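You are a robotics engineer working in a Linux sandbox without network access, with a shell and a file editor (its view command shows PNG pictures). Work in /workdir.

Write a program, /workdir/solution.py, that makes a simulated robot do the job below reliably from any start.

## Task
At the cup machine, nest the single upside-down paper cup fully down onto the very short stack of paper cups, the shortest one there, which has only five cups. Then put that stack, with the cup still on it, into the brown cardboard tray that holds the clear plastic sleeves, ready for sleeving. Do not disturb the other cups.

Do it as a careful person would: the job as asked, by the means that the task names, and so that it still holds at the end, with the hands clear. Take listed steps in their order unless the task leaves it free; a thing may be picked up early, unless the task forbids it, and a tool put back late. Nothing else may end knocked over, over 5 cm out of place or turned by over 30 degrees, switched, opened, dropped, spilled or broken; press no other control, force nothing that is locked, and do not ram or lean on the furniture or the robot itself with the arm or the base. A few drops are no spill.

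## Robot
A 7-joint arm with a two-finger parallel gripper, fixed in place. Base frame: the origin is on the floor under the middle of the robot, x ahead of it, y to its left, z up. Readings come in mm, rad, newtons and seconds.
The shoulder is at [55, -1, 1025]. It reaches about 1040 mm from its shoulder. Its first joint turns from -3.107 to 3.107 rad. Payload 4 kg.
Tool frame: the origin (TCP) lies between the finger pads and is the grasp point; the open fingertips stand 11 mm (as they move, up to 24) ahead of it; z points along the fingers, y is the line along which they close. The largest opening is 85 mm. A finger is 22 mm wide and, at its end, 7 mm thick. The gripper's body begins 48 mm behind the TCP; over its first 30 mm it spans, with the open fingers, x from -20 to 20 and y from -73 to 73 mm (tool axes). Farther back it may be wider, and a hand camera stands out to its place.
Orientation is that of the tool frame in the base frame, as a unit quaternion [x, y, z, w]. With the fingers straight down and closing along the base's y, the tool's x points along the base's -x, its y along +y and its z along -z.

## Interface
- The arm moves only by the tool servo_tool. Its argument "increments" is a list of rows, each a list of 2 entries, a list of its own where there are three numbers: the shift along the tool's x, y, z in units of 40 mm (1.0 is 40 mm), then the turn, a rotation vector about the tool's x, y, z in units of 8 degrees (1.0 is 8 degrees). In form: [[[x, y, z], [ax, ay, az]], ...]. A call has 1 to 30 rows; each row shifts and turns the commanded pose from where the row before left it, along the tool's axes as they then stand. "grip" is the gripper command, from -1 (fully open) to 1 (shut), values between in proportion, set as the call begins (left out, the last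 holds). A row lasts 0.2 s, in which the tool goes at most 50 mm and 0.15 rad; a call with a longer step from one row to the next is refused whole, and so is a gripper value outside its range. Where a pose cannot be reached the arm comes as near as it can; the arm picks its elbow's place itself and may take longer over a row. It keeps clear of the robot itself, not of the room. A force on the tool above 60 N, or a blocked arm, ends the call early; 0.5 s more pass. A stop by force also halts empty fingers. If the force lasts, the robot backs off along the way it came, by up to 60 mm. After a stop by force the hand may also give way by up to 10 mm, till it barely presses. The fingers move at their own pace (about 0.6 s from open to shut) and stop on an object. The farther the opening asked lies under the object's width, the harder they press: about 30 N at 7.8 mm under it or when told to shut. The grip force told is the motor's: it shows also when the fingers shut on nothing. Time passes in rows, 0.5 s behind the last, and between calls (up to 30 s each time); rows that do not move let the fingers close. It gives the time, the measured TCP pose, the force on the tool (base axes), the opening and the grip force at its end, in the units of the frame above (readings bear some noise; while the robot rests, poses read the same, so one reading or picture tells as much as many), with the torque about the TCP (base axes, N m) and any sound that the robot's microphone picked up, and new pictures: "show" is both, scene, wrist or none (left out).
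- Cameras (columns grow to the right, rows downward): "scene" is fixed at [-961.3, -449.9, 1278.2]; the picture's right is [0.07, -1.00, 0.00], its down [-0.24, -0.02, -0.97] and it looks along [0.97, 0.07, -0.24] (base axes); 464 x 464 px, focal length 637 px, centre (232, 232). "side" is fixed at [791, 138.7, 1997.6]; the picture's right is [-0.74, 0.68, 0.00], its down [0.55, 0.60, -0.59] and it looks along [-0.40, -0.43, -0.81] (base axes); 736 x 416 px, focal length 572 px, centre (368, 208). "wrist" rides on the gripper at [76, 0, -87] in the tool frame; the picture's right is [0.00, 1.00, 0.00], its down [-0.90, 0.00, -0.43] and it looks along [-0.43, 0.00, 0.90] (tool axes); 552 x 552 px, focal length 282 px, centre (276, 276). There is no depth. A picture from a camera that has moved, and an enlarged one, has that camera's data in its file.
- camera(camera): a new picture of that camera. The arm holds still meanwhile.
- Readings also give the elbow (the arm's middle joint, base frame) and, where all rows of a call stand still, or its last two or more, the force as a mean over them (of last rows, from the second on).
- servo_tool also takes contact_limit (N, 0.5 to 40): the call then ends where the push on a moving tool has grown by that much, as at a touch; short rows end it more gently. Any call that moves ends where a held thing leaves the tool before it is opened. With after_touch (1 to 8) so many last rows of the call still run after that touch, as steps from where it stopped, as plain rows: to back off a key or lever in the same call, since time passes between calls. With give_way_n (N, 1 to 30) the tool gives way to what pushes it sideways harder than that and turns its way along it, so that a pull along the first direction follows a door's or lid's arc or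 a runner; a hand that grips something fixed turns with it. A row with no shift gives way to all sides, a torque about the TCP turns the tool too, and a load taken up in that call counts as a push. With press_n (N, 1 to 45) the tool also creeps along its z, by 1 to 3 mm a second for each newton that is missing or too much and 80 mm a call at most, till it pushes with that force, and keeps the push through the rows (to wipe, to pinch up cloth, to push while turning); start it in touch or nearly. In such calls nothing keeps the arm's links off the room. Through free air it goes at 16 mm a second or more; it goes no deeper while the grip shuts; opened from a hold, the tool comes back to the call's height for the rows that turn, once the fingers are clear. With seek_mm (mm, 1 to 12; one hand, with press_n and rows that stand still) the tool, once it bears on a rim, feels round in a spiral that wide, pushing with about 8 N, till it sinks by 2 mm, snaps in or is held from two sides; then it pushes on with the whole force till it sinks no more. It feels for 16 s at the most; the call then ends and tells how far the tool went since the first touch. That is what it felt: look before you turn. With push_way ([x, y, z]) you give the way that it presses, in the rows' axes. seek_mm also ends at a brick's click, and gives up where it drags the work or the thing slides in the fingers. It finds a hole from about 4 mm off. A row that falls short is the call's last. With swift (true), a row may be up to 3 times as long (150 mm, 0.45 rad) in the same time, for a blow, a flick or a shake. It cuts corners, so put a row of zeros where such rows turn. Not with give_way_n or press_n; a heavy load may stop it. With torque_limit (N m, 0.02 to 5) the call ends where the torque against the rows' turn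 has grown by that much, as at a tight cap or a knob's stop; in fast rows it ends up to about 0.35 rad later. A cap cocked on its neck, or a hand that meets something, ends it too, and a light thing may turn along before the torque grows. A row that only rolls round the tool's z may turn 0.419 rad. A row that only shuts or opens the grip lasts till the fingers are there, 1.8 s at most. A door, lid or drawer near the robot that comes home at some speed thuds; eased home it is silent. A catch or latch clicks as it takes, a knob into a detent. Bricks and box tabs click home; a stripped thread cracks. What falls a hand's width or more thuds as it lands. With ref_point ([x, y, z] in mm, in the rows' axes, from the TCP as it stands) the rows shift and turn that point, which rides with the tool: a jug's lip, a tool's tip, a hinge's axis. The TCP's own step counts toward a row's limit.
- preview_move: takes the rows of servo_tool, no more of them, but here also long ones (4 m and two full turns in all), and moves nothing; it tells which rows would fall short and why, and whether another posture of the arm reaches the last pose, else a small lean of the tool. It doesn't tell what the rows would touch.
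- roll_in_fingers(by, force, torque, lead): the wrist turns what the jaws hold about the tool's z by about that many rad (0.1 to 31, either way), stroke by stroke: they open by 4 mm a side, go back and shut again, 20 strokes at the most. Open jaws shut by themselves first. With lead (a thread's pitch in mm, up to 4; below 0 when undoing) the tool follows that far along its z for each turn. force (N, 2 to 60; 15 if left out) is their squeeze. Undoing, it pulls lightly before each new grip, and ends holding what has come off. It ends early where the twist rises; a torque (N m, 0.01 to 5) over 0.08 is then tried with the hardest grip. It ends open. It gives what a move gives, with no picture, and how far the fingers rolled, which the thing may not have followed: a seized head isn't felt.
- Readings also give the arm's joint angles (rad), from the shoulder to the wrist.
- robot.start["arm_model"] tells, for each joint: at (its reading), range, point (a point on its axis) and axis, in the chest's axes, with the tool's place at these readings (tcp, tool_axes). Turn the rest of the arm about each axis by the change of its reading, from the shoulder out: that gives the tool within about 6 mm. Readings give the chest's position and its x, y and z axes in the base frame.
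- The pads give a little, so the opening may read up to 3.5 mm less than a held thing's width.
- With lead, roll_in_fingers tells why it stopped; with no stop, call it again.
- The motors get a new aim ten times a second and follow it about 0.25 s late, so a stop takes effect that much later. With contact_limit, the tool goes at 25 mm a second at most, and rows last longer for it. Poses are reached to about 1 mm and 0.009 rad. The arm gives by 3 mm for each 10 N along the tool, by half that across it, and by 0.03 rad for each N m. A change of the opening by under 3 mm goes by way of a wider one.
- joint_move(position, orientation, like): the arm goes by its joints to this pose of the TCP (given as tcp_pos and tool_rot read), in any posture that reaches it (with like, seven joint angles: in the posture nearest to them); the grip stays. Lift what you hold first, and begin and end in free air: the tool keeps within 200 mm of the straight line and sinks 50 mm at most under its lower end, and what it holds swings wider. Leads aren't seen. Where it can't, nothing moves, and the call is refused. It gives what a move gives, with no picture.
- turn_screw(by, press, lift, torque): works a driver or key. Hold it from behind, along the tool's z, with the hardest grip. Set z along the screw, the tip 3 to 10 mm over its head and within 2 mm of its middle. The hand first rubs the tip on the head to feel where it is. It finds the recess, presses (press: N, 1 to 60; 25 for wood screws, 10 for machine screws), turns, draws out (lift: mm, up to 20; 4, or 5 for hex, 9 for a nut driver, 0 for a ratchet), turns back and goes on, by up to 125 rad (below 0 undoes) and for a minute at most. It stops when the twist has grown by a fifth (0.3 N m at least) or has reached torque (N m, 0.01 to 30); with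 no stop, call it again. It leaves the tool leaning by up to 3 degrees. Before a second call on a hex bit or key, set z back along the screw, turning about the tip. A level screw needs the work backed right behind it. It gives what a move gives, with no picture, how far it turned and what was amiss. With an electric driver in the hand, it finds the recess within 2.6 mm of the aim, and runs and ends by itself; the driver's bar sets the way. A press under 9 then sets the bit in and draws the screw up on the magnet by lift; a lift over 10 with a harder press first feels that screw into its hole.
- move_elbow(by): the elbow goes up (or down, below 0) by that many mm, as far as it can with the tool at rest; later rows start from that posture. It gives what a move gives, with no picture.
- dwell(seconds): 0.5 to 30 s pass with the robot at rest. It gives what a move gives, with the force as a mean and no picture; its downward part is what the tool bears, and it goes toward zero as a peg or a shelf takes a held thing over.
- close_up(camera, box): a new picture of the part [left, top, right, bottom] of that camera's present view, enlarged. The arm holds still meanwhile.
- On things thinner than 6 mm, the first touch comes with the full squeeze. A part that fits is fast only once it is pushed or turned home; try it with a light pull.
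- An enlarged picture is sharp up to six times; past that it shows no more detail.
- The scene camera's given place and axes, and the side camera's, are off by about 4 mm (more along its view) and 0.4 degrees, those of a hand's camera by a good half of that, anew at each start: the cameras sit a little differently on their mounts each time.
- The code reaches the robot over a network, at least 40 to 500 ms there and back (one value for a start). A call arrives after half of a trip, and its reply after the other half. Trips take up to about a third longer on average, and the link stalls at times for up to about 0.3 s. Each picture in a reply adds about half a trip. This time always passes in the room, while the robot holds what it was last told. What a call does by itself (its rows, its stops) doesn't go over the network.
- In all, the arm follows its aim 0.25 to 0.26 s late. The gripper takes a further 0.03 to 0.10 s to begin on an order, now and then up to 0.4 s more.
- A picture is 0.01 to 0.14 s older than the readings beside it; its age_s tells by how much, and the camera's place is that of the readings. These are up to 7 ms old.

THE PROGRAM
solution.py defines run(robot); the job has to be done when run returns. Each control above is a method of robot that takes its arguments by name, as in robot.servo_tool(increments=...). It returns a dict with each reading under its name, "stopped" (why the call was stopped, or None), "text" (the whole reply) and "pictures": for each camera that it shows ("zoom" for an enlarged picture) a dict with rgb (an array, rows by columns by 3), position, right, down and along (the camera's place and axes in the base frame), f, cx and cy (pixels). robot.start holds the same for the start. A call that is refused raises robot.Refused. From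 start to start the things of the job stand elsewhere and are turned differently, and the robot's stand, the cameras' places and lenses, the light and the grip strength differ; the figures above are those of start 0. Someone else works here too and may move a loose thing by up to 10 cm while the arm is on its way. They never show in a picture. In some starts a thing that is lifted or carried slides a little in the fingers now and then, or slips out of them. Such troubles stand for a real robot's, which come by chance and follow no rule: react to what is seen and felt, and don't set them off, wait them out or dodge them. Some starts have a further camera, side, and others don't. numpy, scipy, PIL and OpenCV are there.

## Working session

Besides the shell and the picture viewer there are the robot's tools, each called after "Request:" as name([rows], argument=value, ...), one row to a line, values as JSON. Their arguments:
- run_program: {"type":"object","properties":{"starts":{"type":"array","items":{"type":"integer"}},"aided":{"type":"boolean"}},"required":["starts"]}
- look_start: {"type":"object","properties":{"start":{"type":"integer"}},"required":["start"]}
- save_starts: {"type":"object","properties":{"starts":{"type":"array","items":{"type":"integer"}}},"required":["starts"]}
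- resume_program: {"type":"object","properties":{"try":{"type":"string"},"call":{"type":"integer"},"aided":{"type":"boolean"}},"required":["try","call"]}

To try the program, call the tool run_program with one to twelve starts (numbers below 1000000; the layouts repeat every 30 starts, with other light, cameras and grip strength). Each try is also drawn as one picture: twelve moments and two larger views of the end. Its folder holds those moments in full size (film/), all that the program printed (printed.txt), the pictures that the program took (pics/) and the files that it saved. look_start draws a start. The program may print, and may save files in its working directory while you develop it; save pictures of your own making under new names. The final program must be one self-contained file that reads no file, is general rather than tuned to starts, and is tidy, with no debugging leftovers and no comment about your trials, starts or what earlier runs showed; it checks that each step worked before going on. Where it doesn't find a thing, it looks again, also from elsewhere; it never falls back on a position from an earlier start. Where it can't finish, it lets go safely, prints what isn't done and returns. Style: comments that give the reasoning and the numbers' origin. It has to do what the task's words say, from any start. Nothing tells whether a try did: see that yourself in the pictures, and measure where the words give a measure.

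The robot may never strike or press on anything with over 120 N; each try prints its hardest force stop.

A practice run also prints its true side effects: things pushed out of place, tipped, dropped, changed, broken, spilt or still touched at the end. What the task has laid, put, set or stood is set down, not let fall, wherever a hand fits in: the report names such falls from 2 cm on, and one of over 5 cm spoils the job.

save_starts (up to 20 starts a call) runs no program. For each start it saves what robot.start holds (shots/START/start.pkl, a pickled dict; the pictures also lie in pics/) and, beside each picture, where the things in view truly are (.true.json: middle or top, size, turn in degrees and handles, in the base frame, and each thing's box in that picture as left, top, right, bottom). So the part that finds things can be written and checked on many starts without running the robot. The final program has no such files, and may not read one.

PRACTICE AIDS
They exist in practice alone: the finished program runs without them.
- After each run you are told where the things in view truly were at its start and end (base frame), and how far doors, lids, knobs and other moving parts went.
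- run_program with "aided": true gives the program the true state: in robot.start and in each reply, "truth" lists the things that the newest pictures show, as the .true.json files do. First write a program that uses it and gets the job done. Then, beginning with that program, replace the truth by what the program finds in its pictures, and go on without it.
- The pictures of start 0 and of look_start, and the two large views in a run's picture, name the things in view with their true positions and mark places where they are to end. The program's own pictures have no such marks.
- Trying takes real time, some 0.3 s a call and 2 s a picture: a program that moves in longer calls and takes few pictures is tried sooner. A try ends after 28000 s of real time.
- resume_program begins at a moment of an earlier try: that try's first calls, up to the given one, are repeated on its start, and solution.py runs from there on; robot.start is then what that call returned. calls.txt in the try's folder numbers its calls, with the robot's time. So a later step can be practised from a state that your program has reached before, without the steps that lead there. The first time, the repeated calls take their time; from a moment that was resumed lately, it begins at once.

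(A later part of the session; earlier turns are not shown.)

Request:
run_program(starts=[110,111,112,113,114,115,116,117,118,119], aided=false)

```text
start 110: the program ran to its end; ended at 211 s after 78 calls; force stops 0; side effects: none; picture: runs/029_start110/film.png
truly, at the start (base frame, mm): paper cup stack middle [471.0, -417.0, 970.0], turned 117.0 degrees; cardboard tray middle [22.0, -648.0, 784.0], turned -135.0 degrees; top cup middle [153.0, -470.0, 859.0], turned 134.0 degrees; top cup middle [136.0, -518.0, 859.0], turned 174.0 degrees; top cup middle [217.0, -389.0, 876.0], turned -105.0 degrees; paper cup stack middle [153.0, -470.0, 815.0], turned 134.0 degrees; top cup middle [230.0, -507.0, 918.0], turned -80.0 degrees; paper cup stack middle [135.0, -518.0, 815.0], turned 174.0 degrees; top cup middle [230.0, -446.0, 880.0], turned -135.0 degrees; top cup middle [253.0, -349.0, 872.0], turned 61.0 degrees; paper cup stack middle [219.0, -388.0, 823.0], turned -105.0 degrees; top cup middle [200.0, -637.0, 968.0], turned 119.0 degrees; paper cup stack middle [230.0, -508.0, 865.0], turned -80.0 degrees; paper cup stack middle [163.0, -564.0, 819.0], turned 55.0 degrees; paper cup stack middle [231.0, -445.0, 825.0], turned -135.0 degrees; paper cup stack middle [200.0, -637.0, 916.0], turned 119.0 degrees
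truly, at the end (base frame, mm): paper cup stack middle [471.0, -417.0, 970.0], turned 117.0 degrees; cardboard tray middle [22.0, -648.0, 784.0], turned -135.0 degrees; top cup middle [603.0, -122.0, 947.0], turned 85.0 degrees; top cup middle [646.0, -5.0, 956.0], turned -106.0 degrees; paper cup stack middle [603.0, -122.0, 895.0], turned 85.0 degrees; paper cup stack middle [646.0, -4.0, 903.0], turned -106.0 degrees; top cup middle [552.0, 78.0, 876.0], turned -160.0 degrees; paper cup stack middle [604.0, -122.0, 809.0], turned 85.0 degrees; top cup middle [470.0, 145.0, 876.0], turned 66.0 degrees; counted cup stack middle [552.0, 78.0, 823.0], turned -160.0 degrees; paper cup stack middle [647.0, -4.0, 813.0], turned -106.0 degrees; counted cup stack middle [470.0, 145.0, 823.0], turned 66.0 degrees; top cup middle [396.0, -254.0, 775.0], turned -135.0 degrees; top cup middle [396.0, 212.0, 876.0], turned -135.0 degrees; top cup middle [253.0, -349.0, 872.0], turned 61.0 degrees
truly, parts that move: deck start button slides from 0 (shut) to 3 (open) mm: -0 at the start, -0 to -0 on the way, -0 at the end; deck stop button slides from 0 (shut) to 3 (open) mm: -0 at the start, -0 to -0 on the way, -0 at the end
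Setback: the short stack is not to be seen
Setback: the short stack is not to be seen
Setback: the short stack is not to be seen
Setback: the short stack is not to be seen
Not done: the cup is not known to be nested, and the stack is not known to stand in the tray (the short stack is not to be seen).

start 111: the program ran to its end; ended at 196 s after 83 calls; force stops 0; side effects: none; picture: runs/029_start111/film.png
truly, at the start (base frame, mm): paper cup stack middle [481.0, -430.0, 970.0], turned -98.0 degrees; cardboard tray middle [58.0, -683.0, 784.0], turned -135.0 degrees; top cup middle [639.0, -158.0, 947.0], turned 85.0 degrees; paper cup stack middle [639.0, -158.0, 895.0], turned 85.0 degrees; top cup middle [681.0, -40.0, 956.0], turned -106.0 degrees; paper cup stack middle [681.0, -40.0, 903.0], turned -106.0 degrees; top cup middle [587.0, 42.0, 876.0], turned -160.0 degrees; top cup middle [289.0, -385.0, 872.0], turned 61.0 degrees; top cup middle [431.0, -290.0, 775.0], turned -135.0 degrees; top cup middle [506.0, 110.0, 876.0], turned 66.0 degrees; paper cup stack middle [639.0, -158.0, 809.0], turned 85.0 degrees; counted cup stack middle [587.0, 42.0, 823.0], turned -160.0 degrees; deck start button middle [509.0, -505.0, 955.0], slid to -0.0 (shut 0.0, open 3.0); paper cup stack middle [291.0, -384.0, 821.0], turned 61.0 degrees; counted cup stack middle [506.0, 110.0, 823.0], turned 66.0 degrees; top cup middle [252.0, -424.0, 876.0], turned -105.0 degrees
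truly, at the end (base frame, mm): paper cup stack middle [64.0, -698.0, 798.0], turned -87.0 degrees; cardboard tray middle [58.0, -683.0, 784.0], turned -135.0 degrees; top cup middle [639.0, -158.0, 947.0], turned 85.0 degrees; top cup middle [681.0, -40.0, 956.0], turned -106.0 degrees; paper cup stack middle [639.0, -158.0, 895.0], turned 85.0 degrees; paper cup stack middle [681.0, -40.0, 903.0], turned -106.0 degrees; top cup middle [587.0, 42.0, 876.0], turned -160.0 degrees; top cup middle [506.0, 110.0, 876.0], turned 66.0 degrees; counted cup stack middle [587.0, 42.0, 823.0], turned -160.0 degrees; paper cup stack middle [639.0, -158.0, 809.0], turned 85.0 degrees; paper cup stack middle [682.0, -39.0, 813.0], turned -106.0 degrees; counted cup stack middle [506.0, 110.0, 823.0], turned 66.0 degrees; top cup middle [569.0, 180.0, 876.0], turned 133.0 degrees; top cup middle [431.0, 177.0, 876.0], turned -135.0 degrees; counted cup stack middle [569.0, 180.0, 823.0], turned 133.0 degrees; counted cup stack middle [431.0, 177.0, 823.0], turned -135.0 degrees
truly, parts that move: deck start button slides from 0 (shut) to 3 (open) mm: -0 at the start, -0 to -0 on the way, -0 at the end; deck stop button slides from 0 (shut) to 3 (open) mm: -0 at the start, -0 to -0 on the way, -0 at the end; main switch turns from 0 (shut) to 90 (open) degrees: 90 at the start, 90 to 90 on the way, 90 at the end; heater switch turns from 0 (shut) to 60 (open) degrees: 0 at the start, 0 to 0 on the way, 0 at the end; green start button slides from 0 (shut) to 4 (open) mm: -0 at the start, -0 to -0 on the way, -0 at the end; red stop button slides from 0 (shut) to 4 (open) mm: -0 at the start, -0 to -0 on the way, -0 at the end; mould carousel turns from 0 (shut) to 360 (open)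 degrees: 0 at the start, 0 to 0 on the way, 0 at the end; speed dial turns from 0 (shut) to 180 (open) degrees: 90 at the start, 90 to 90 on the way, 90 at the end
Done: the cup is nested on the short stack, and the stack stands in the tray.

start 112: the program ran to its end; ended at 211 s after 83 calls; force stops 0; side effects: none; picture: runs/029_start112/film.png
truly, at the start (base frame, mm): paper cup stack middle [554.0, -438.0, 970.0], turned -108.0 degrees; cardboard tray middle [129.0, -683.0, 784.0], turned -135.0 degrees; top cup middle [323.0, -424.0, 876.0], turned -105.0 degrees; top cup middle [359.0, -385.0, 872.0], turned 61.0 degrees; top cup middle [336.0, -481.0, 880.0], turned -135.0 degrees; top cup middle [336.0, -543.0, 918.0], turned -80.0 degrees; top cup middle [259.0, -505.0, 859.0], turned 134.0 degrees; paper cup stack middle [325.0, -424.0, 823.0], turned -105.0 degrees; top cup middle [398.0, -559.0, 939.0], turned 15.0 degrees; top cup middle [242.0, -554.0, 859.0], turned 174.0 degrees; paper cup stack middle [361.0, -384.0, 821.0], turned 61.0 degrees; top cup middle [379.0, -511.0, 880.0], turned 135.0 degrees; paper cup stack middle [336.0, -544.0, 865.0], turned -80.0 degrees; paper cup stack middle [259.0, -505.0, 815.0], turned 134.0 degrees; paper cup stack middle [337.0, -481.0, 825.0], turned -135.0 degrees; top cup middle [445.0, -581.0, 977.0], turned -168.0 degrees
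truly, at the end (base frame, mm): paper cup stack middle [130.0, -701.0, 797.0], turned -101.0 degrees; cardboard tray middle [129.0, -683.0, 784.0], turned -135.0 degrees; top cup middle [709.0, -158.0, 947.0], turned 85.0 degrees; top cup middle [752.0, -40.0, 956.0], turned -106.0 degrees; paper cup stack middle [710.0, -158.0, 895.0], turned 85.0 degrees; paper cup stack middle [752.0, -40.0, 903.0], turned -106.0 degrees; top cup middle [658.0, 43.0, 876.0], turned -160.0 degrees; top cup middle [576.0, 110.0, 876.0], turned 66.0 degrees; counted cup stack middle [658.0, 43.0, 823.0], turned -160.0 degrees; paper cup stack middle [710.0, -158.0, 809.0], turned 85.0 degrees; paper cup stack middle [753.0, -39.0, 813.0], turned -106.0 degrees; counted cup stack middle [576.0, 110.0, 823.0], turned 66.0 degrees; top cup middle [640.0, 180.0, 876.0], turned 133.0 degrees; top cup middle [502.0, 177.0, 876.0], turned -135.0 degrees; counted cup stack middle [640.0, 180.0, 823.0], turned 133.0 degrees; counted cup stack middle [502.0, 177.0, 823.0], turned -135.0 degrees
truly, parts that move: deck start button slides from 0 (shut) to 3 (open) mm: -0 at the start, -0 to -0 on the way, -0 at the end; deck stop button slides from 0 (shut) to 3 (open) mm: -0 at the start, -0 to -0 on the way, -0 at the end; main switch turns from 0 (shut) to 90 (open) degrees: 90 at the start, 90 to 90 on the way, 90 at the end; heater switch turns from 0 (shut) to 60 (open) degrees: 0 at the start, 0 to 0 on the way, 0 at the end; green start button slides from 0 (shut) to 4 (open) mm: -0 at the start, -0 to -0 on the way, -0 at the end; mould carousel turns from 0 (shut) to 360 (open) degrees: 0 at the start, 0 to 0 on the way, 0 at the end
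Done: the cup is nested on the short stack, and the stack stands in the tray.

start 113: the program ran to its end; ended at 191 s after 81 calls; force stops 0; side effects: none; picture: runs/029_start113/film.png
truly, at the start (base frame, mm): paper cup stack middle [559.0, -458.0, 970.0], turned 27.0 degrees; cardboard tray middle [129.0, -683.0, 784.0], turned -135.0 degrees; top cup middle [709.0, -158.0, 947.0], turned 85.0 degrees; top cup middle [359.0, -385.0, 872.0], turned 61.0 degrees; paper cup stack middle [710.0, -158.0, 895.0], turned 85.0 degrees; top cup middle [576.0, 110.0, 876.0], turned 66.0 degrees; top cup middle [502.0, -290.0, 775.0], turned -135.0 degrees; top cup middle [658.0, 43.0, 876.0], turned -160.0 degrees; top cup middle [323.0, -424.0, 876.0], turned -105.0 degrees; top cup middle [752.0, -40.0, 956.0], turned -106.0 degrees; paper cup stack middle [361.0, -384.0, 821.0], turned 61.0 degrees; top cup middle [502.0, 177.0, 876.0], turned -135.0 degrees; paper cup stack middle [752.0, -40.0, 903.0], turned -106.0 degrees; counted cup stack middle [576.0, 110.0, 823.0], turned 66.0 degrees; counted cup stack middle [658.0, 43.0, 823.0], turned -160.0 degrees; paper cup stack middle [325.0, -424.0, 823.0], turned -105.0 degrees
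truly, at the end (base frame, mm): paper cup stack middle [128.0, -700.0, 797.0], turned 35.0 degrees; cardboard tray middle [129.0, -683.0, 784.0], turned -135.0 degrees; top cup middle [709.0, -158.0, 947.0], turned 85.0 degrees; top cup middle [752.0, -40.0, 956.0], turned -106.0 degrees; paper cup stack middle [710.0, -158.0, 895.0], turned 85.0 degrees; paper cup stack middle [752.0, -40.0, 903.0], turned -106.0 degrees; top cup middle [658.0, 43.0, 876.0], turned -160.0 degrees; top cup middle [576.0, 110.0, 876.0], turned 66.0 degrees; counted cup stack middle [658.0, 43.0, 823.0], turned -160.0 degrees; paper cup stack middle [710.0, -158.0, 809.0], turned 85.0 degrees; paper cup stack middle [753.0, -39.0, 813.0], turned -106.0 degrees; counted cup stack middle [576.0, 110.0, 823.0], turned 66.0 degrees; top cup middle [640.0, 180.0, 876.0], turned 133.0 degrees; top cup middle [502.0, 177.0, 876.0], turned -135.0 degrees; counted cup stack middle [640.0, 180.0, 823.0], turned 133.0 degrees; counted cup stack middle [502.0, 177.0, 823.0], turned -135.0 degrees
truly, parts that move: deck start button slides from 0 (shut) to 3 (open) mm: -0 at the start, -0 to -0 on the way, -0 at the end; deck stop button slides from 0 (shut) to 3 (open) mm: -0 at the start, -0 to -0 on the way, -0 at the end; main switch turns from 0 (shut) to 90 (open) degrees: 90 at the start, 90 to 90 on the way, 90 at the end; heater switch turns from 0 (shut) to 60 (open) degrees: 0 at the start, 0 to 0 on the way, 0 at the end; mould carousel turns from 0 (shut) to 360 (open) degrees: 0 at the start, 0 to 0 on the way, 0 at the end
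Done: the cup is nested on the short stack, and the stack stands in the tray.

start 114: the program ran to its end; ended at 194 s after 80 calls; force stops 0; side effects: none; picture: runs/029_start114/film.png
truly, at the start (base frame, mm): paper cup stack middle [514.0, -330.0, 970.0], turned 64.0 degrees; cardboard tray middle [93.0, -577.0, 784.0], turned -135.0 degrees; top cup middle [324.0, -279.0, 872.0], turned 61.0 degrees; deck stop button middle [563.0, -380.0, 955.0], slid to -0.0 (shut 0.0, open 3.0); deck start button middle [544.0, -399.0, 955.0], slid to -0.0 (shut 0.0, open 3.0); top cup middle [288.0, -318.0, 876.0], turned -105.0 degrees; top cup middle [410.0, -475.0, 977.0], turned -168.0 degrees; top cup middle [363.0, -453.0, 939.0], turned 15.0 degrees; top cup middle [301.0, -375.0, 880.0], turned -135.0 degrees; paper cup stack middle [326.0, -278.0, 821.0], turned 61.0 degrees; top cup middle [343.0, -405.0, 880.0], turned 135.0 degrees; top cup middle [301.0, -437.0, 918.0], turned -80.0 degrees; paper cup stack middle [410.0, -475.0, 924.0], turned -168.0 degrees; paper cup stack middle [289.0, -318.0, 823.0], turned -105.0 degrees; paper cup stack middle [363.0, -454.0, 886.0], turned 15.0 degrees; top cup middle [509.0, -493.0, 964.0], turned -32.0 degrees
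truly, at the end (base frame, mm): paper cup stack middle [97.0, -593.0, 797.0], turned 76.0 degrees; cardboard tray middle [93.0, -577.0, 784.0], turned -135.0 degrees; top cup middle [674.0, -52.0, 947.0], turned 85.0 degrees; top cup middle [716.0, 66.0, 956.0], turned -106.0 degrees; paper cup stack middle [674.0, -52.0, 895.0], turned 85.0 degrees; paper cup stack middle [717.0, 66.0, 903.0], turned -106.0 degrees; top cup middle [622.0, 149.0, 876.0], turned -160.0 degrees; top cup middle [541.0, 216.0, 876.0], turned 66.0 degrees; counted cup stack middle [622.0, 149.0, 823.0], turned -160.0 degrees; paper cup stack middle [674.0, -52.0, 809.0], turned 85.0 degrees; paper cup stack middle [717.0, 67.0, 813.0], turned -106.0 degrees; counted cup stack middle [541.0, 216.0, 823.0], turned 66.0 degrees; top cup middle [605.0, 286.0, 876.0], turned 133.0 degrees; top cup middle [467.0, 283.0, 876.0], turned -135.0 degrees; deck stop button middle [563.0, -380.0, 955.0], slid to -0.0 (shut 0.0, open 3.0); counted cup stack middle [605.0, 286.0, 823.0], turned 133.0 degrees
truly, parts that move: deck stop button slides from 0 (shut) to 3 (open) mm: -0 at the start, -0 to -0 on the way, -0 at the end; deck start button slides from 0 (shut) to 3 (open) mm: -0 at the start, -0 to -0 on the way, -0 at the end; main switch turns from 0 (shut) to 90 (open) degrees: 90 at the start, 90 to 90 on the way, 90 at the end; mould carousel turns from 0 (shut) to 360 (open) degrees: 0 at the start, 0 to 0 on the way, 0 at the end
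Done: the cup is nested on the short stack, and the stack stands in the tray.

start 115: the program ran to its end; ended at 218 s after 79 calls; force stops 0; side effects: none; picture: runs/029_start115/film.png
truly, at the start (base frame, mm): paper cup stack middle [518.0, -394.0, 970.0], turned 27.0 degrees; cardboard tray middle [93.0, -648.0, 784.0], turned -135.0 degrees; top cup middle [224.0, -470.0, 859.0], turned 134.0 degrees; top cup middle [206.0, -518.0, 859.0], turned 174.0 degrees; top cup middle [288.0, -389.0, 876.0], turned -105.0 degrees; paper cup stack middle [224.0, -470.0, 815.0], turned 134.0 degrees; paper cup stack middle [205.0, -518.0, 815.0], turned 174.0 degrees; top cup middle [301.0, -507.0, 918.0], turned -80.0 degrees; top cup middle [301.0, -446.0, 880.0], turned -135.0 degrees; main switch middle [-103.0, -745.0, 1310.0], turned to 90.0 degrees (shut 0.0, open 90.0); top cup middle [271.0, -637.0, 968.0], turned 119.0 degrees; paper cup stack middle [289.0, -388.0, 823.0], turned -105.0 degrees; top cup middle [324.0, -349.0, 872.0], turned 61.0 degrees; paper cup stack middle [301.0, -508.0, 865.0], turned -80.0 degrees; paper cup stack middle [233.0, -564.0, 819.0], turned 55.0 degrees; paper cup stack middle [302.0, -445.0, 825.0], turned -135.0 degrees
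truly, at the end (base frame, mm): paper cup stack middle [96.0, -663.0, 797.0], turned 35.0 degrees; cardboard tray middle [93.0, -645.0, 784.0], turned -134.0 degrees; top cup middle [674.0, -122.0, 947.0], turned 85.0 degrees; top cup middle [716.0, -5.0, 956.0], turned -106.0 degrees; paper cup stack middle [674.0, -122.0, 895.0], turned 85.0 degrees; paper cup stack middle [717.0, -4.0, 903.0], turned -106.0 degrees; top cup middle [622.0, 78.0, 876.0], turned -160.0 degrees; top cup middle [541.0, 145.0, 876.0], turned 66.0 degrees; counted cup stack middle [622.0, 78.0, 823.0], turned -160.0 degrees; paper cup stack middle [674.0, -122.0, 809.0], turned 85.0 degrees; paper cup stack middle [717.0, -4.0, 813.0], turned -106.0 degrees; counted cup stack middle [541.0, 145.0, 823.0], turned 66.0 degrees; top cup middle [467.0, 212.0, 876.0], turned -135.0 degrees; deck stop button middle [563.0, -451.0, 955.0], slid to -0.0 (shut 0.0, open 3.0); counted cup stack middle [467.0, 212.0, 823.0], turned -135.0 degrees
truly, parts that move: main switch turns from 0 (shut) to 90 (open) degrees: 90 at the start, 90 to 90 on the way, 90 at the end; deck stop button slides from 0 (shut) to 3 (open) mm: -0 at the start, -0 to -0 on the way, -0 at the end; deck start button slides from 0 (shut) to 3 (open) mm: -0 at the start, -0 to -0 on the way, -0 at the end; green start button slides from 0 (shut) to 4 (open) mm: -0 at the start, -0 to -0 on the way, -0 at the end; red stop button slides from 0 (shut) to 4 (open) mm: -0 at the start, -0 to -0 on the way, -0 at the end; mould carousel turns from 0 (shut) to 360 (open) degrees: 0 at the start, 0 to 0 on the way, 0 at the end
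Done: the cup is nested on the short stack, and the stack stands in the tray.

start 116: the program ran to its end; ended at 219 s after 79 calls; force stops 0; side effects: none; picture: runs/029_start116/film.png
truly, at the start (base frame, mm): paper cup stack middle [553.0, -378.0, 970.0], turned -40.0 degrees; cardboard tray middle [128.0, -612.0, 784.0], turned -135.0 degrees; top cup middle [359.0, -314.0, 872.0], turned 61.0 degrees; top cup middle [323.0, -353.0, 876.0], turned -105.0 degrees; paper cup stack middle [361.0, -314.0, 821.0], turned 61.0 degrees; top cup middle [336.0, -410.0, 880.0], turned -135.0 degrees; top cup middle [398.0, -488.0, 939.0], turned 15.0 degrees; top cup middle [379.0, -441.0, 880.0], turned 135.0 degrees; deck start button middle [580.0, -434.0, 955.0], slid to -0.0 (shut 0.0, open 3.0); top cup middle [445.0, -510.0, 977.0], turned -168.0 degrees; top cup middle [336.0, -472.0, 918.0], turned -80.0 degrees; paper cup stack middle [325.0, -353.0, 823.0], turned -105.0 degrees; paper cup stack middle [446.0, -510.0, 924.0], turned -168.0 degrees; paper cup stack middle [337.0, -410.0, 825.0], turned -135.0 degrees; paper cup stack middle [398.0, -489.0, 886.0], turned 15.0 degrees; paper cup stack middle [424.0, -412.0, 817.0], turned 8.0 degrees
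truly, at the end (base frame, mm): paper cup stack middle [129.0, -628.0, 797.0], turned -25.0 degrees; cardboard tray middle [128.0, -612.0, 784.0], turned -135.0 degrees; top cup middle [709.0, -87.0, 947.0], turned 85.0 degrees; top cup middle [752.0, 30.0, 956.0], turned -106.0 degrees; paper cup stack middle [710.0, -87.0, 895.0], turned 85.0 degrees; paper cup stack middle [752.0, 31.0, 903.0], turned -106.0 degrees; top cup middle [658.0, 113.0, 876.0], turned -160.0 degrees; top cup middle [576.0, 180.0, 876.0], turned 66.0 degrees; counted cup stack middle [658.0, 113.0, 823.0], turned -160.0 degrees; paper cup stack middle [710.0, -87.0, 809.0], turned 85.0 degrees; paper cup stack middle [753.0, 32.0, 813.0], turned -106.0 degrees; counted cup stack middle [576.0, 180.0, 823.0], turned 66.0 degrees; top cup middle [640.0, 251.0, 876.0], turned 133.0 degrees; top cup middle [502.0, 247.0, 876.0], turned -135.0 degrees; counted cup stack middle [640.0, 251.0, 823.0], turned 133.0 degrees; counted cup stack middle [502.0, 247.0, 823.0], turned -135.0 degrees
truly, parts that move: deck start button slides from 0 (shut) to 3 (open) mm: -0 at the start, -0 to -0 on the way, -0 at the end; deck stop button slides from 0 (shut) to 3 (open) mm: -0 at the start, -0 to -0 on the way, -0 at the end; main switch turns from 0 (shut) to 90 (open) degrees: 90 at the start, 90 to 90 on the way, 90 at the end; heater switch turns from 0 (shut) to 60 (open) degrees: 0 at the start, 0 to 0 on the way, 0 at the end; green start button slides from 0 (shut) to 4 (open) mm: -0 at the start, -0 to -0 on the way, -0 at the end; red stop button slides from 0 (shut) to 4 (open) mm: -0 at the start, -0 to -0 on the way, -0 at the end; mould carousel turns from 0 (shut) to 360 (open) degrees: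 0 at the start, 0 to 0 on the way, 0 at the end; speed dial turns from 0 (shut) to 180 (open) degrees: 90 at the start, 90 to 90 on the way, 90 at the end
Done: the cup is nested on the short stack, and the stack stands in the tray.

start 117: the program ran to its end; ended at 219 s after 88 calls; force stops 0; side effects: none; picture: runs/029_start117/film.png
truly, at the start (base frame, mm): paper cup stack middle [482.0, -359.0, 970.0], turned 27.0 degrees; cardboard tray middle [58.0, -612.0, 784.0], turned -135.0 degrees; top cup middle [189.0, -434.0, 859.0], turned 134.0 degrees; top cup middle [171.0, -483.0, 859.0], turned 174.0 degrees; top cup middle [265.0, -472.0, 918.0], turned -80.0 degrees; paper cup stack middle [170.0, -483.0, 815.0], turned 174.0 degrees; paper cup stack middle [189.0, -434.0, 815.0], turned 134.0 degrees; top cup middle [252.0, -353.0, 876.0], turned -105.0 degrees; top cup middle [236.0, -601.0, 968.0], turned 119.0 degrees; top cup middle [265.0, -410.0, 880.0], turned -135.0 degrees; main switch middle [-139.0, -710.0, 1310.0], turned to 90.0 degrees (shut 0.0, open 90.0); paper cup stack middle [265.0, -473.0, 865.0], turned -80.0 degrees; paper cup stack middle [198.0, -529.0, 819.0], turned 55.0 degrees; paper cup stack middle [236.0, -601.0, 916.0], turned 119.0 degrees; paper cup stack middle [254.0, -353.0, 823.0], turned -105.0 degrees; paper cup stack middle [176.0, -576.0, 821.0], turned -57.0 degrees
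truly, at the end (base frame, mm): paper cup stack middle [63.0, -631.0, 797.0], turned 34.0 degrees; cardboard tray middle [58.0, -612.0, 784.0], turned -135.0 degrees; top cup middle [639.0, -87.0, 947.0], turned 85.0 degrees; top cup middle [681.0, 31.0, 956.0], turned -106.0 degrees; paper cup stack middle [639.0, -87.0, 895.0], turned 85.0 degrees; paper cup stack middle [681.0, 31.0, 903.0], turned -106.0 degrees; top cup middle [587.0, 113.0, 876.0], turned -160.0 degrees; top cup middle [506.0, 180.0, 876.0], turned 66.0 degrees; counted cup stack middle [587.0, 113.0, 823.0], turned -160.0 degrees; paper cup stack middle [639.0, -87.0, 809.0], turned 85.0 degrees; paper cup stack middle [682.0, 32.0, 813.0], turned -106.0 degrees; counted cup stack middle [506.0, 180.0, 823.0], turned 66.0 degrees; top cup middle [431.0, 248.0, 876.0], turned -135.0 degrees; counted cup stack middle [431.0, 248.0, 823.0], turned -135.0 degrees
truly, parts that move: main switch turns from 0 (shut) to 90 (open) degrees: 90 at the start, 90 to 90 on the way, 90 at the end; deck start button slides from 0 (shut) to 3 (open) mm: -0 at the start, -0 to -0 on the way, -0 at the end; deck stop button slides from 0 (shut) to 3 (open) mm: -0 at the start, -0 to -0 on the way, -0 at the end; mould carousel turns from 0 (shut) to 360 (open) degrees: 0 at the start, 0 to 0 on the way, 0 at the end
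Done: the cup is nested on the short stack, and the stack stands in the tray.

start 118: the program ran to its end; ended at 214 s after 88 calls; force stops 0; side effects: none; picture: runs/029_start118/film.png
truly, at the start (base frame, mm): paper cup stack middle [482.0, -359.0, 970.0], turned 27.0 degrees; cardboard tray middle [58.0, -612.0, 784.0], turned -135.0 degrees; top cup middle [265.0, -472.0, 918.0], turned -80.0 degrees; top cup middle [252.0, -353.0, 876.0], turned -105.0 degrees; top cup middle [327.0, -488.0, 939.0], turned 15.0 degrees; top cup middle [265.0, -410.0, 880.0], turned -135.0 degrees; top cup middle [289.0, -314.0, 872.0], turned 61.0 degrees; top cup middle [375.0, -510.0, 977.0], turned -168.0 degrees; top cup middle [189.0, -434.0, 859.0], turned 134.0 degrees; top cup middle [308.0, -440.0, 880.0], turned 135.0 degrees; top cup middle [236.0, -601.0, 968.0], turned 119.0 degrees; top cup middle [379.0, -562.0, 993.0], turned 92.0 degrees; paper cup stack middle [265.0, -473.0, 865.0], turned -80.0 degrees; top cup middle [171.0, -483.0, 859.0], turned 174.0 degrees; paper cup stack middle [328.0, -489.0, 886.0], turned 15.0 degrees; paper cup stack middle [375.0, -510.0, 924.0], turned -168.0 degrees
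truly, at the end (base frame, mm): paper cup stack middle [56.0, -627.0, 797.0], turned 35.0 degrees; cardboard tray middle [55.0, -611.0, 784.0], turned -135.0 degrees; top cup middle [639.0, -87.0, 947.0], turned 85.0 degrees; top cup middle [681.0, 31.0, 956.0], turned -106.0 degrees; paper cup stack middle [639.0, -87.0, 895.0], turned 85.0 degrees; paper cup stack middle [681.0, 31.0, 903.0], turned -106.0 degrees; top cup middle [587.0, 113.0, 876.0], turned -160.0 degrees; top cup middle [506.0, 180.0, 876.0], turned 66.0 degrees; counted cup stack middle [587.0, 113.0, 823.0], turned -160.0 degrees; paper cup stack middle [639.0, -87.0, 809.0], turned 85.0 degrees; paper cup stack middle [682.0, 32.0, 813.0], turned -106.0 degrees; counted cup stack middle [506.0, 180.0, 823.0], turned 66.0 degrees; top cup middle [569.0, 251.0, 876.0], turned 133.0 degrees; top cup middle [431.0, 248.0, 876.0], turned -135.0 degrees; counted cup stack middle [431.0, 248.0, 823.0], turned -135.0 degrees; lid middle [870.0, 142.0, 960.0], turned -135.0 degrees
truly, parts that move: deck start button slides from 0 (shut) to 3 (open) mm: -0 at the start, -0 to -0 on the way, -0 at the end; deck stop button slides from 0 (shut) to 3 (open) mm: -0 at the start, -0 to -0 on the way, -0 at the end; main switch turns from 0 (shut) to 90 (open) degrees: 90 at the start, 90 to 90 on the way, 90 at the end; heater switch turns from 0 (shut) to 60 (open) degrees: 0 at the start, 0 to 0 on the way, 0 at the end; mould carousel turns from 0 (shut) to 360 (open) degrees: 0 at the start, 0 to 0 on the way, 0 at the end
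Done: the cup is nested on the short stack, and the stack stands in the tray.

start 119: the program ran to its end; ended at 212 s after 86 calls; force stops 0; side effects: none; picture: runs/029_start119/film.png
truly, at the start (base frame, mm): paper cup stack middle [482.0, -359.0, 970.0], turned 27.0 degrees; cardboard tray middle [58.0, -612.0, 784.0], turned -135.0 degrees; top cup middle [189.0, -434.0, 859.0], turned 134.0 degrees; top cup middle [171.0, -483.0, 859.0], turned 174.0 degrees; top cup middle [265.0, -472.0, 918.0], turned -80.0 degrees; main switch middle [-139.0, -710.0, 1310.0], turned to 90.0 degrees (shut 0.0, open 90.0); top cup middle [236.0, -601.0, 968.0], turned 119.0 degrees; top cup middle [252.0, -353.0, 876.0], turned -105.0 degrees; top cup middle [265.0, -410.0, 880.0], turned -135.0 degrees; paper cup stack middle [189.0, -434.0, 815.0], turned 134.0 degrees; paper cup stack middle [170.0, -483.0, 815.0], turned 174.0 degrees; cup shell stack middle [204.0, -711.0, 1180.0], turned -135.0 degrees; paper cup stack middle [236.0, -601.0, 916.0], turned 119.0 degrees; paper cup stack middle [265.0, -473.0, 865.0], turned -80.0 degrees; top cup middle [289.0, -314.0, 872.0], turned 61.0 degrees; top cup middle [327.0, -488.0, 939.0], turned 15.0 degrees
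truly, at the end (base frame, mm): paper cup stack middle [61.0, -627.0, 797.0], turned 36.0 degrees; cardboard tray middle [58.0, -612.0, 784.0], turned -135.0 degrees; top cup middle [639.0, -87.0, 947.0], turned 85.0 degrees; top cup middle [681.0, 31.0, 956.0], turned -106.0 degrees; paper cup stack middle [639.0, -87.0, 895.0], turned 85.0 degrees; paper cup stack middle [681.0, 31.0, 903.0], turned -106.0 degrees; top cup middle [587.0, 113.0, 876.0], turned -160.0 degrees; top cup middle [506.0, 180.0, 876.0], turned 66.0 degrees; counted cup stack middle [587.0, 113.0, 823.0], turned -160.0 degrees; paper cup stack middle [639.0, -87.0, 809.0], turned 85.0 degrees; paper cup stack middle [682.0, 32.0, 813.0], turned -106.0 degrees; counted cup stack middle [506.0, 180.0, 823.0], turned 66.0 degrees; top cup middle [431.0, 248.0, 876.0], turned -135.0 degrees; counted cup stack middle [431.0, 248.0, 823.0], turned -135.0 degrees
truly, parts that move: main switch turns from 0 (shut) to 90 (open) degrees: 90 at the start, 90 to 90 on the way, 90 at the end; deck stop button slides from 0 (shut) to 3 (open) mm: -0 at the start, -0 to -0 on the way, -0 at the end; deck start button slides from 0 (shut) to 3 (open) mm: -0 at the start, -0 to -0 on the way, -0 at the end; mould carousel turns from 0 (shut) to 360 (open) degrees: 0 at the start, 0 to 0 on the way, 0 at the end
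Done: the cup is nested on the short stack, and the stack stands in the tray.
```

```bash
cd /workdir && ls runs/029_start110/ runs/029_start110/pics && cat runs/029_start110/printed.txt && cat runs/029_start110/calls.txt | head -50 && cat mk.sh
```

```text
runs/029_start110/:
calls.txt
film
film.png
pics
printed.txt
solution.py

runs/029_start110/pics:
000_scene.json
000_scene.png
000_side.json
000_side.png
000_wrist.json
000_wrist.png
006_wrist.json
006_wrist.png
008_wrist.json
008_wrist.png
011_wrist.json
011_wrist.png
014_wrist.json
014_wrist.png
018_wrist.json
018_wrist.png
020_wrist.json
020_wrist.png
023_wrist.json
023_wrist.png
031_wrist.json
031_wrist.png
034_wrist.json
034_wrist.png
036_wrist.json
036_wrist.png
039_wrist.json
039_wrist.png
041_wrist.json
041_wrist.png
050_wrist.json
050_wrist.png
053_wrist.json
053_wrist.png
055_wrist.json
055_wrist.png
058_wrist.json
058_wrist.png
061_wrist.json
061_wrist.png
071_wrist.json
071_wrist.png
073_wrist.json
073_wrist.png
076_wrist.json
076_wrist.png
079_wrist.json
079_wrist.png
081_wrist.json
081_wrist.png
090_wrist.json
090_wrist.png
092_wrist.json
092_wrist.png
094_wrist.json
094_wrist.png
097_wrist.json
097_wrist.png
099_wrist.json
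099_wrist.png
Setback: the short stack is not to be seen
Setback: the short stack is not to be seen
Setback: the short stack is not to be seen
Setback: the short stack is not to be seen
Not done: the cup is not known to be nested, and the stack is not known to stand in the tray (the short stack is not to be seen).
1 1.2 s servo_tool
2 7.0 s joint_move
3 15.1 s joint_move
4 16.1 s servo_tool
5 19.5 s joint_move
6 20.5 s servo_tool
7 24.3 s joint_move
8 25.4 s servo_tool
9 29.4 s joint_move
10 30.4 s servo_tool
11 34.0 s joint_move
12 35.0 s servo_tool
13 36.1 s servo_tool
14 39.2 s servo_tool
15 40.2 s servo_tool
16 44.9 s servo_tool
17 46.0 s servo_tool
18 51.7 s servo_tool
19 54.5 s servo_tool
20 57.7 s move_elbow
21 60.2 s joint_move
22 61.3 s servo_tool
23 63.7 s joint_move
24 64.8 s servo_tool
25 67.1 s joint_move
26 68.2 s servo_tool
27 74.0 s joint_move
28 75.1 s servo_tool
29 78.2 s joint_move
30 79.2 s servo_tool
31 88.8 s servo_tool
32 90.0 s servo_tool
33 91.2 s servo_tool
34 94.4 s servo_tool
35 97.3 s move_elbow
36 99.4 s joint_move
37 100.4 s servo_tool
38 102.8 s joint_move
39 103.8 s servo_tool
40 106.0 s joint_move
41 107.1 s servo_tool
42 113.1 s joint_move
43 114.2 s servo_tool
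44 117.2 s joint_move
45 118.2 s servo_tool
46 128.9 s servo_tool
47 130.1 s servo_tool
48 131.4 s servo_tool
49 134.7 s servo_tool
50 136.5 s move_elbow
#!/bin/sh
cd /workdir && cat main.py dev.py $1 > solution.py && python -m py_compile solution.py
```

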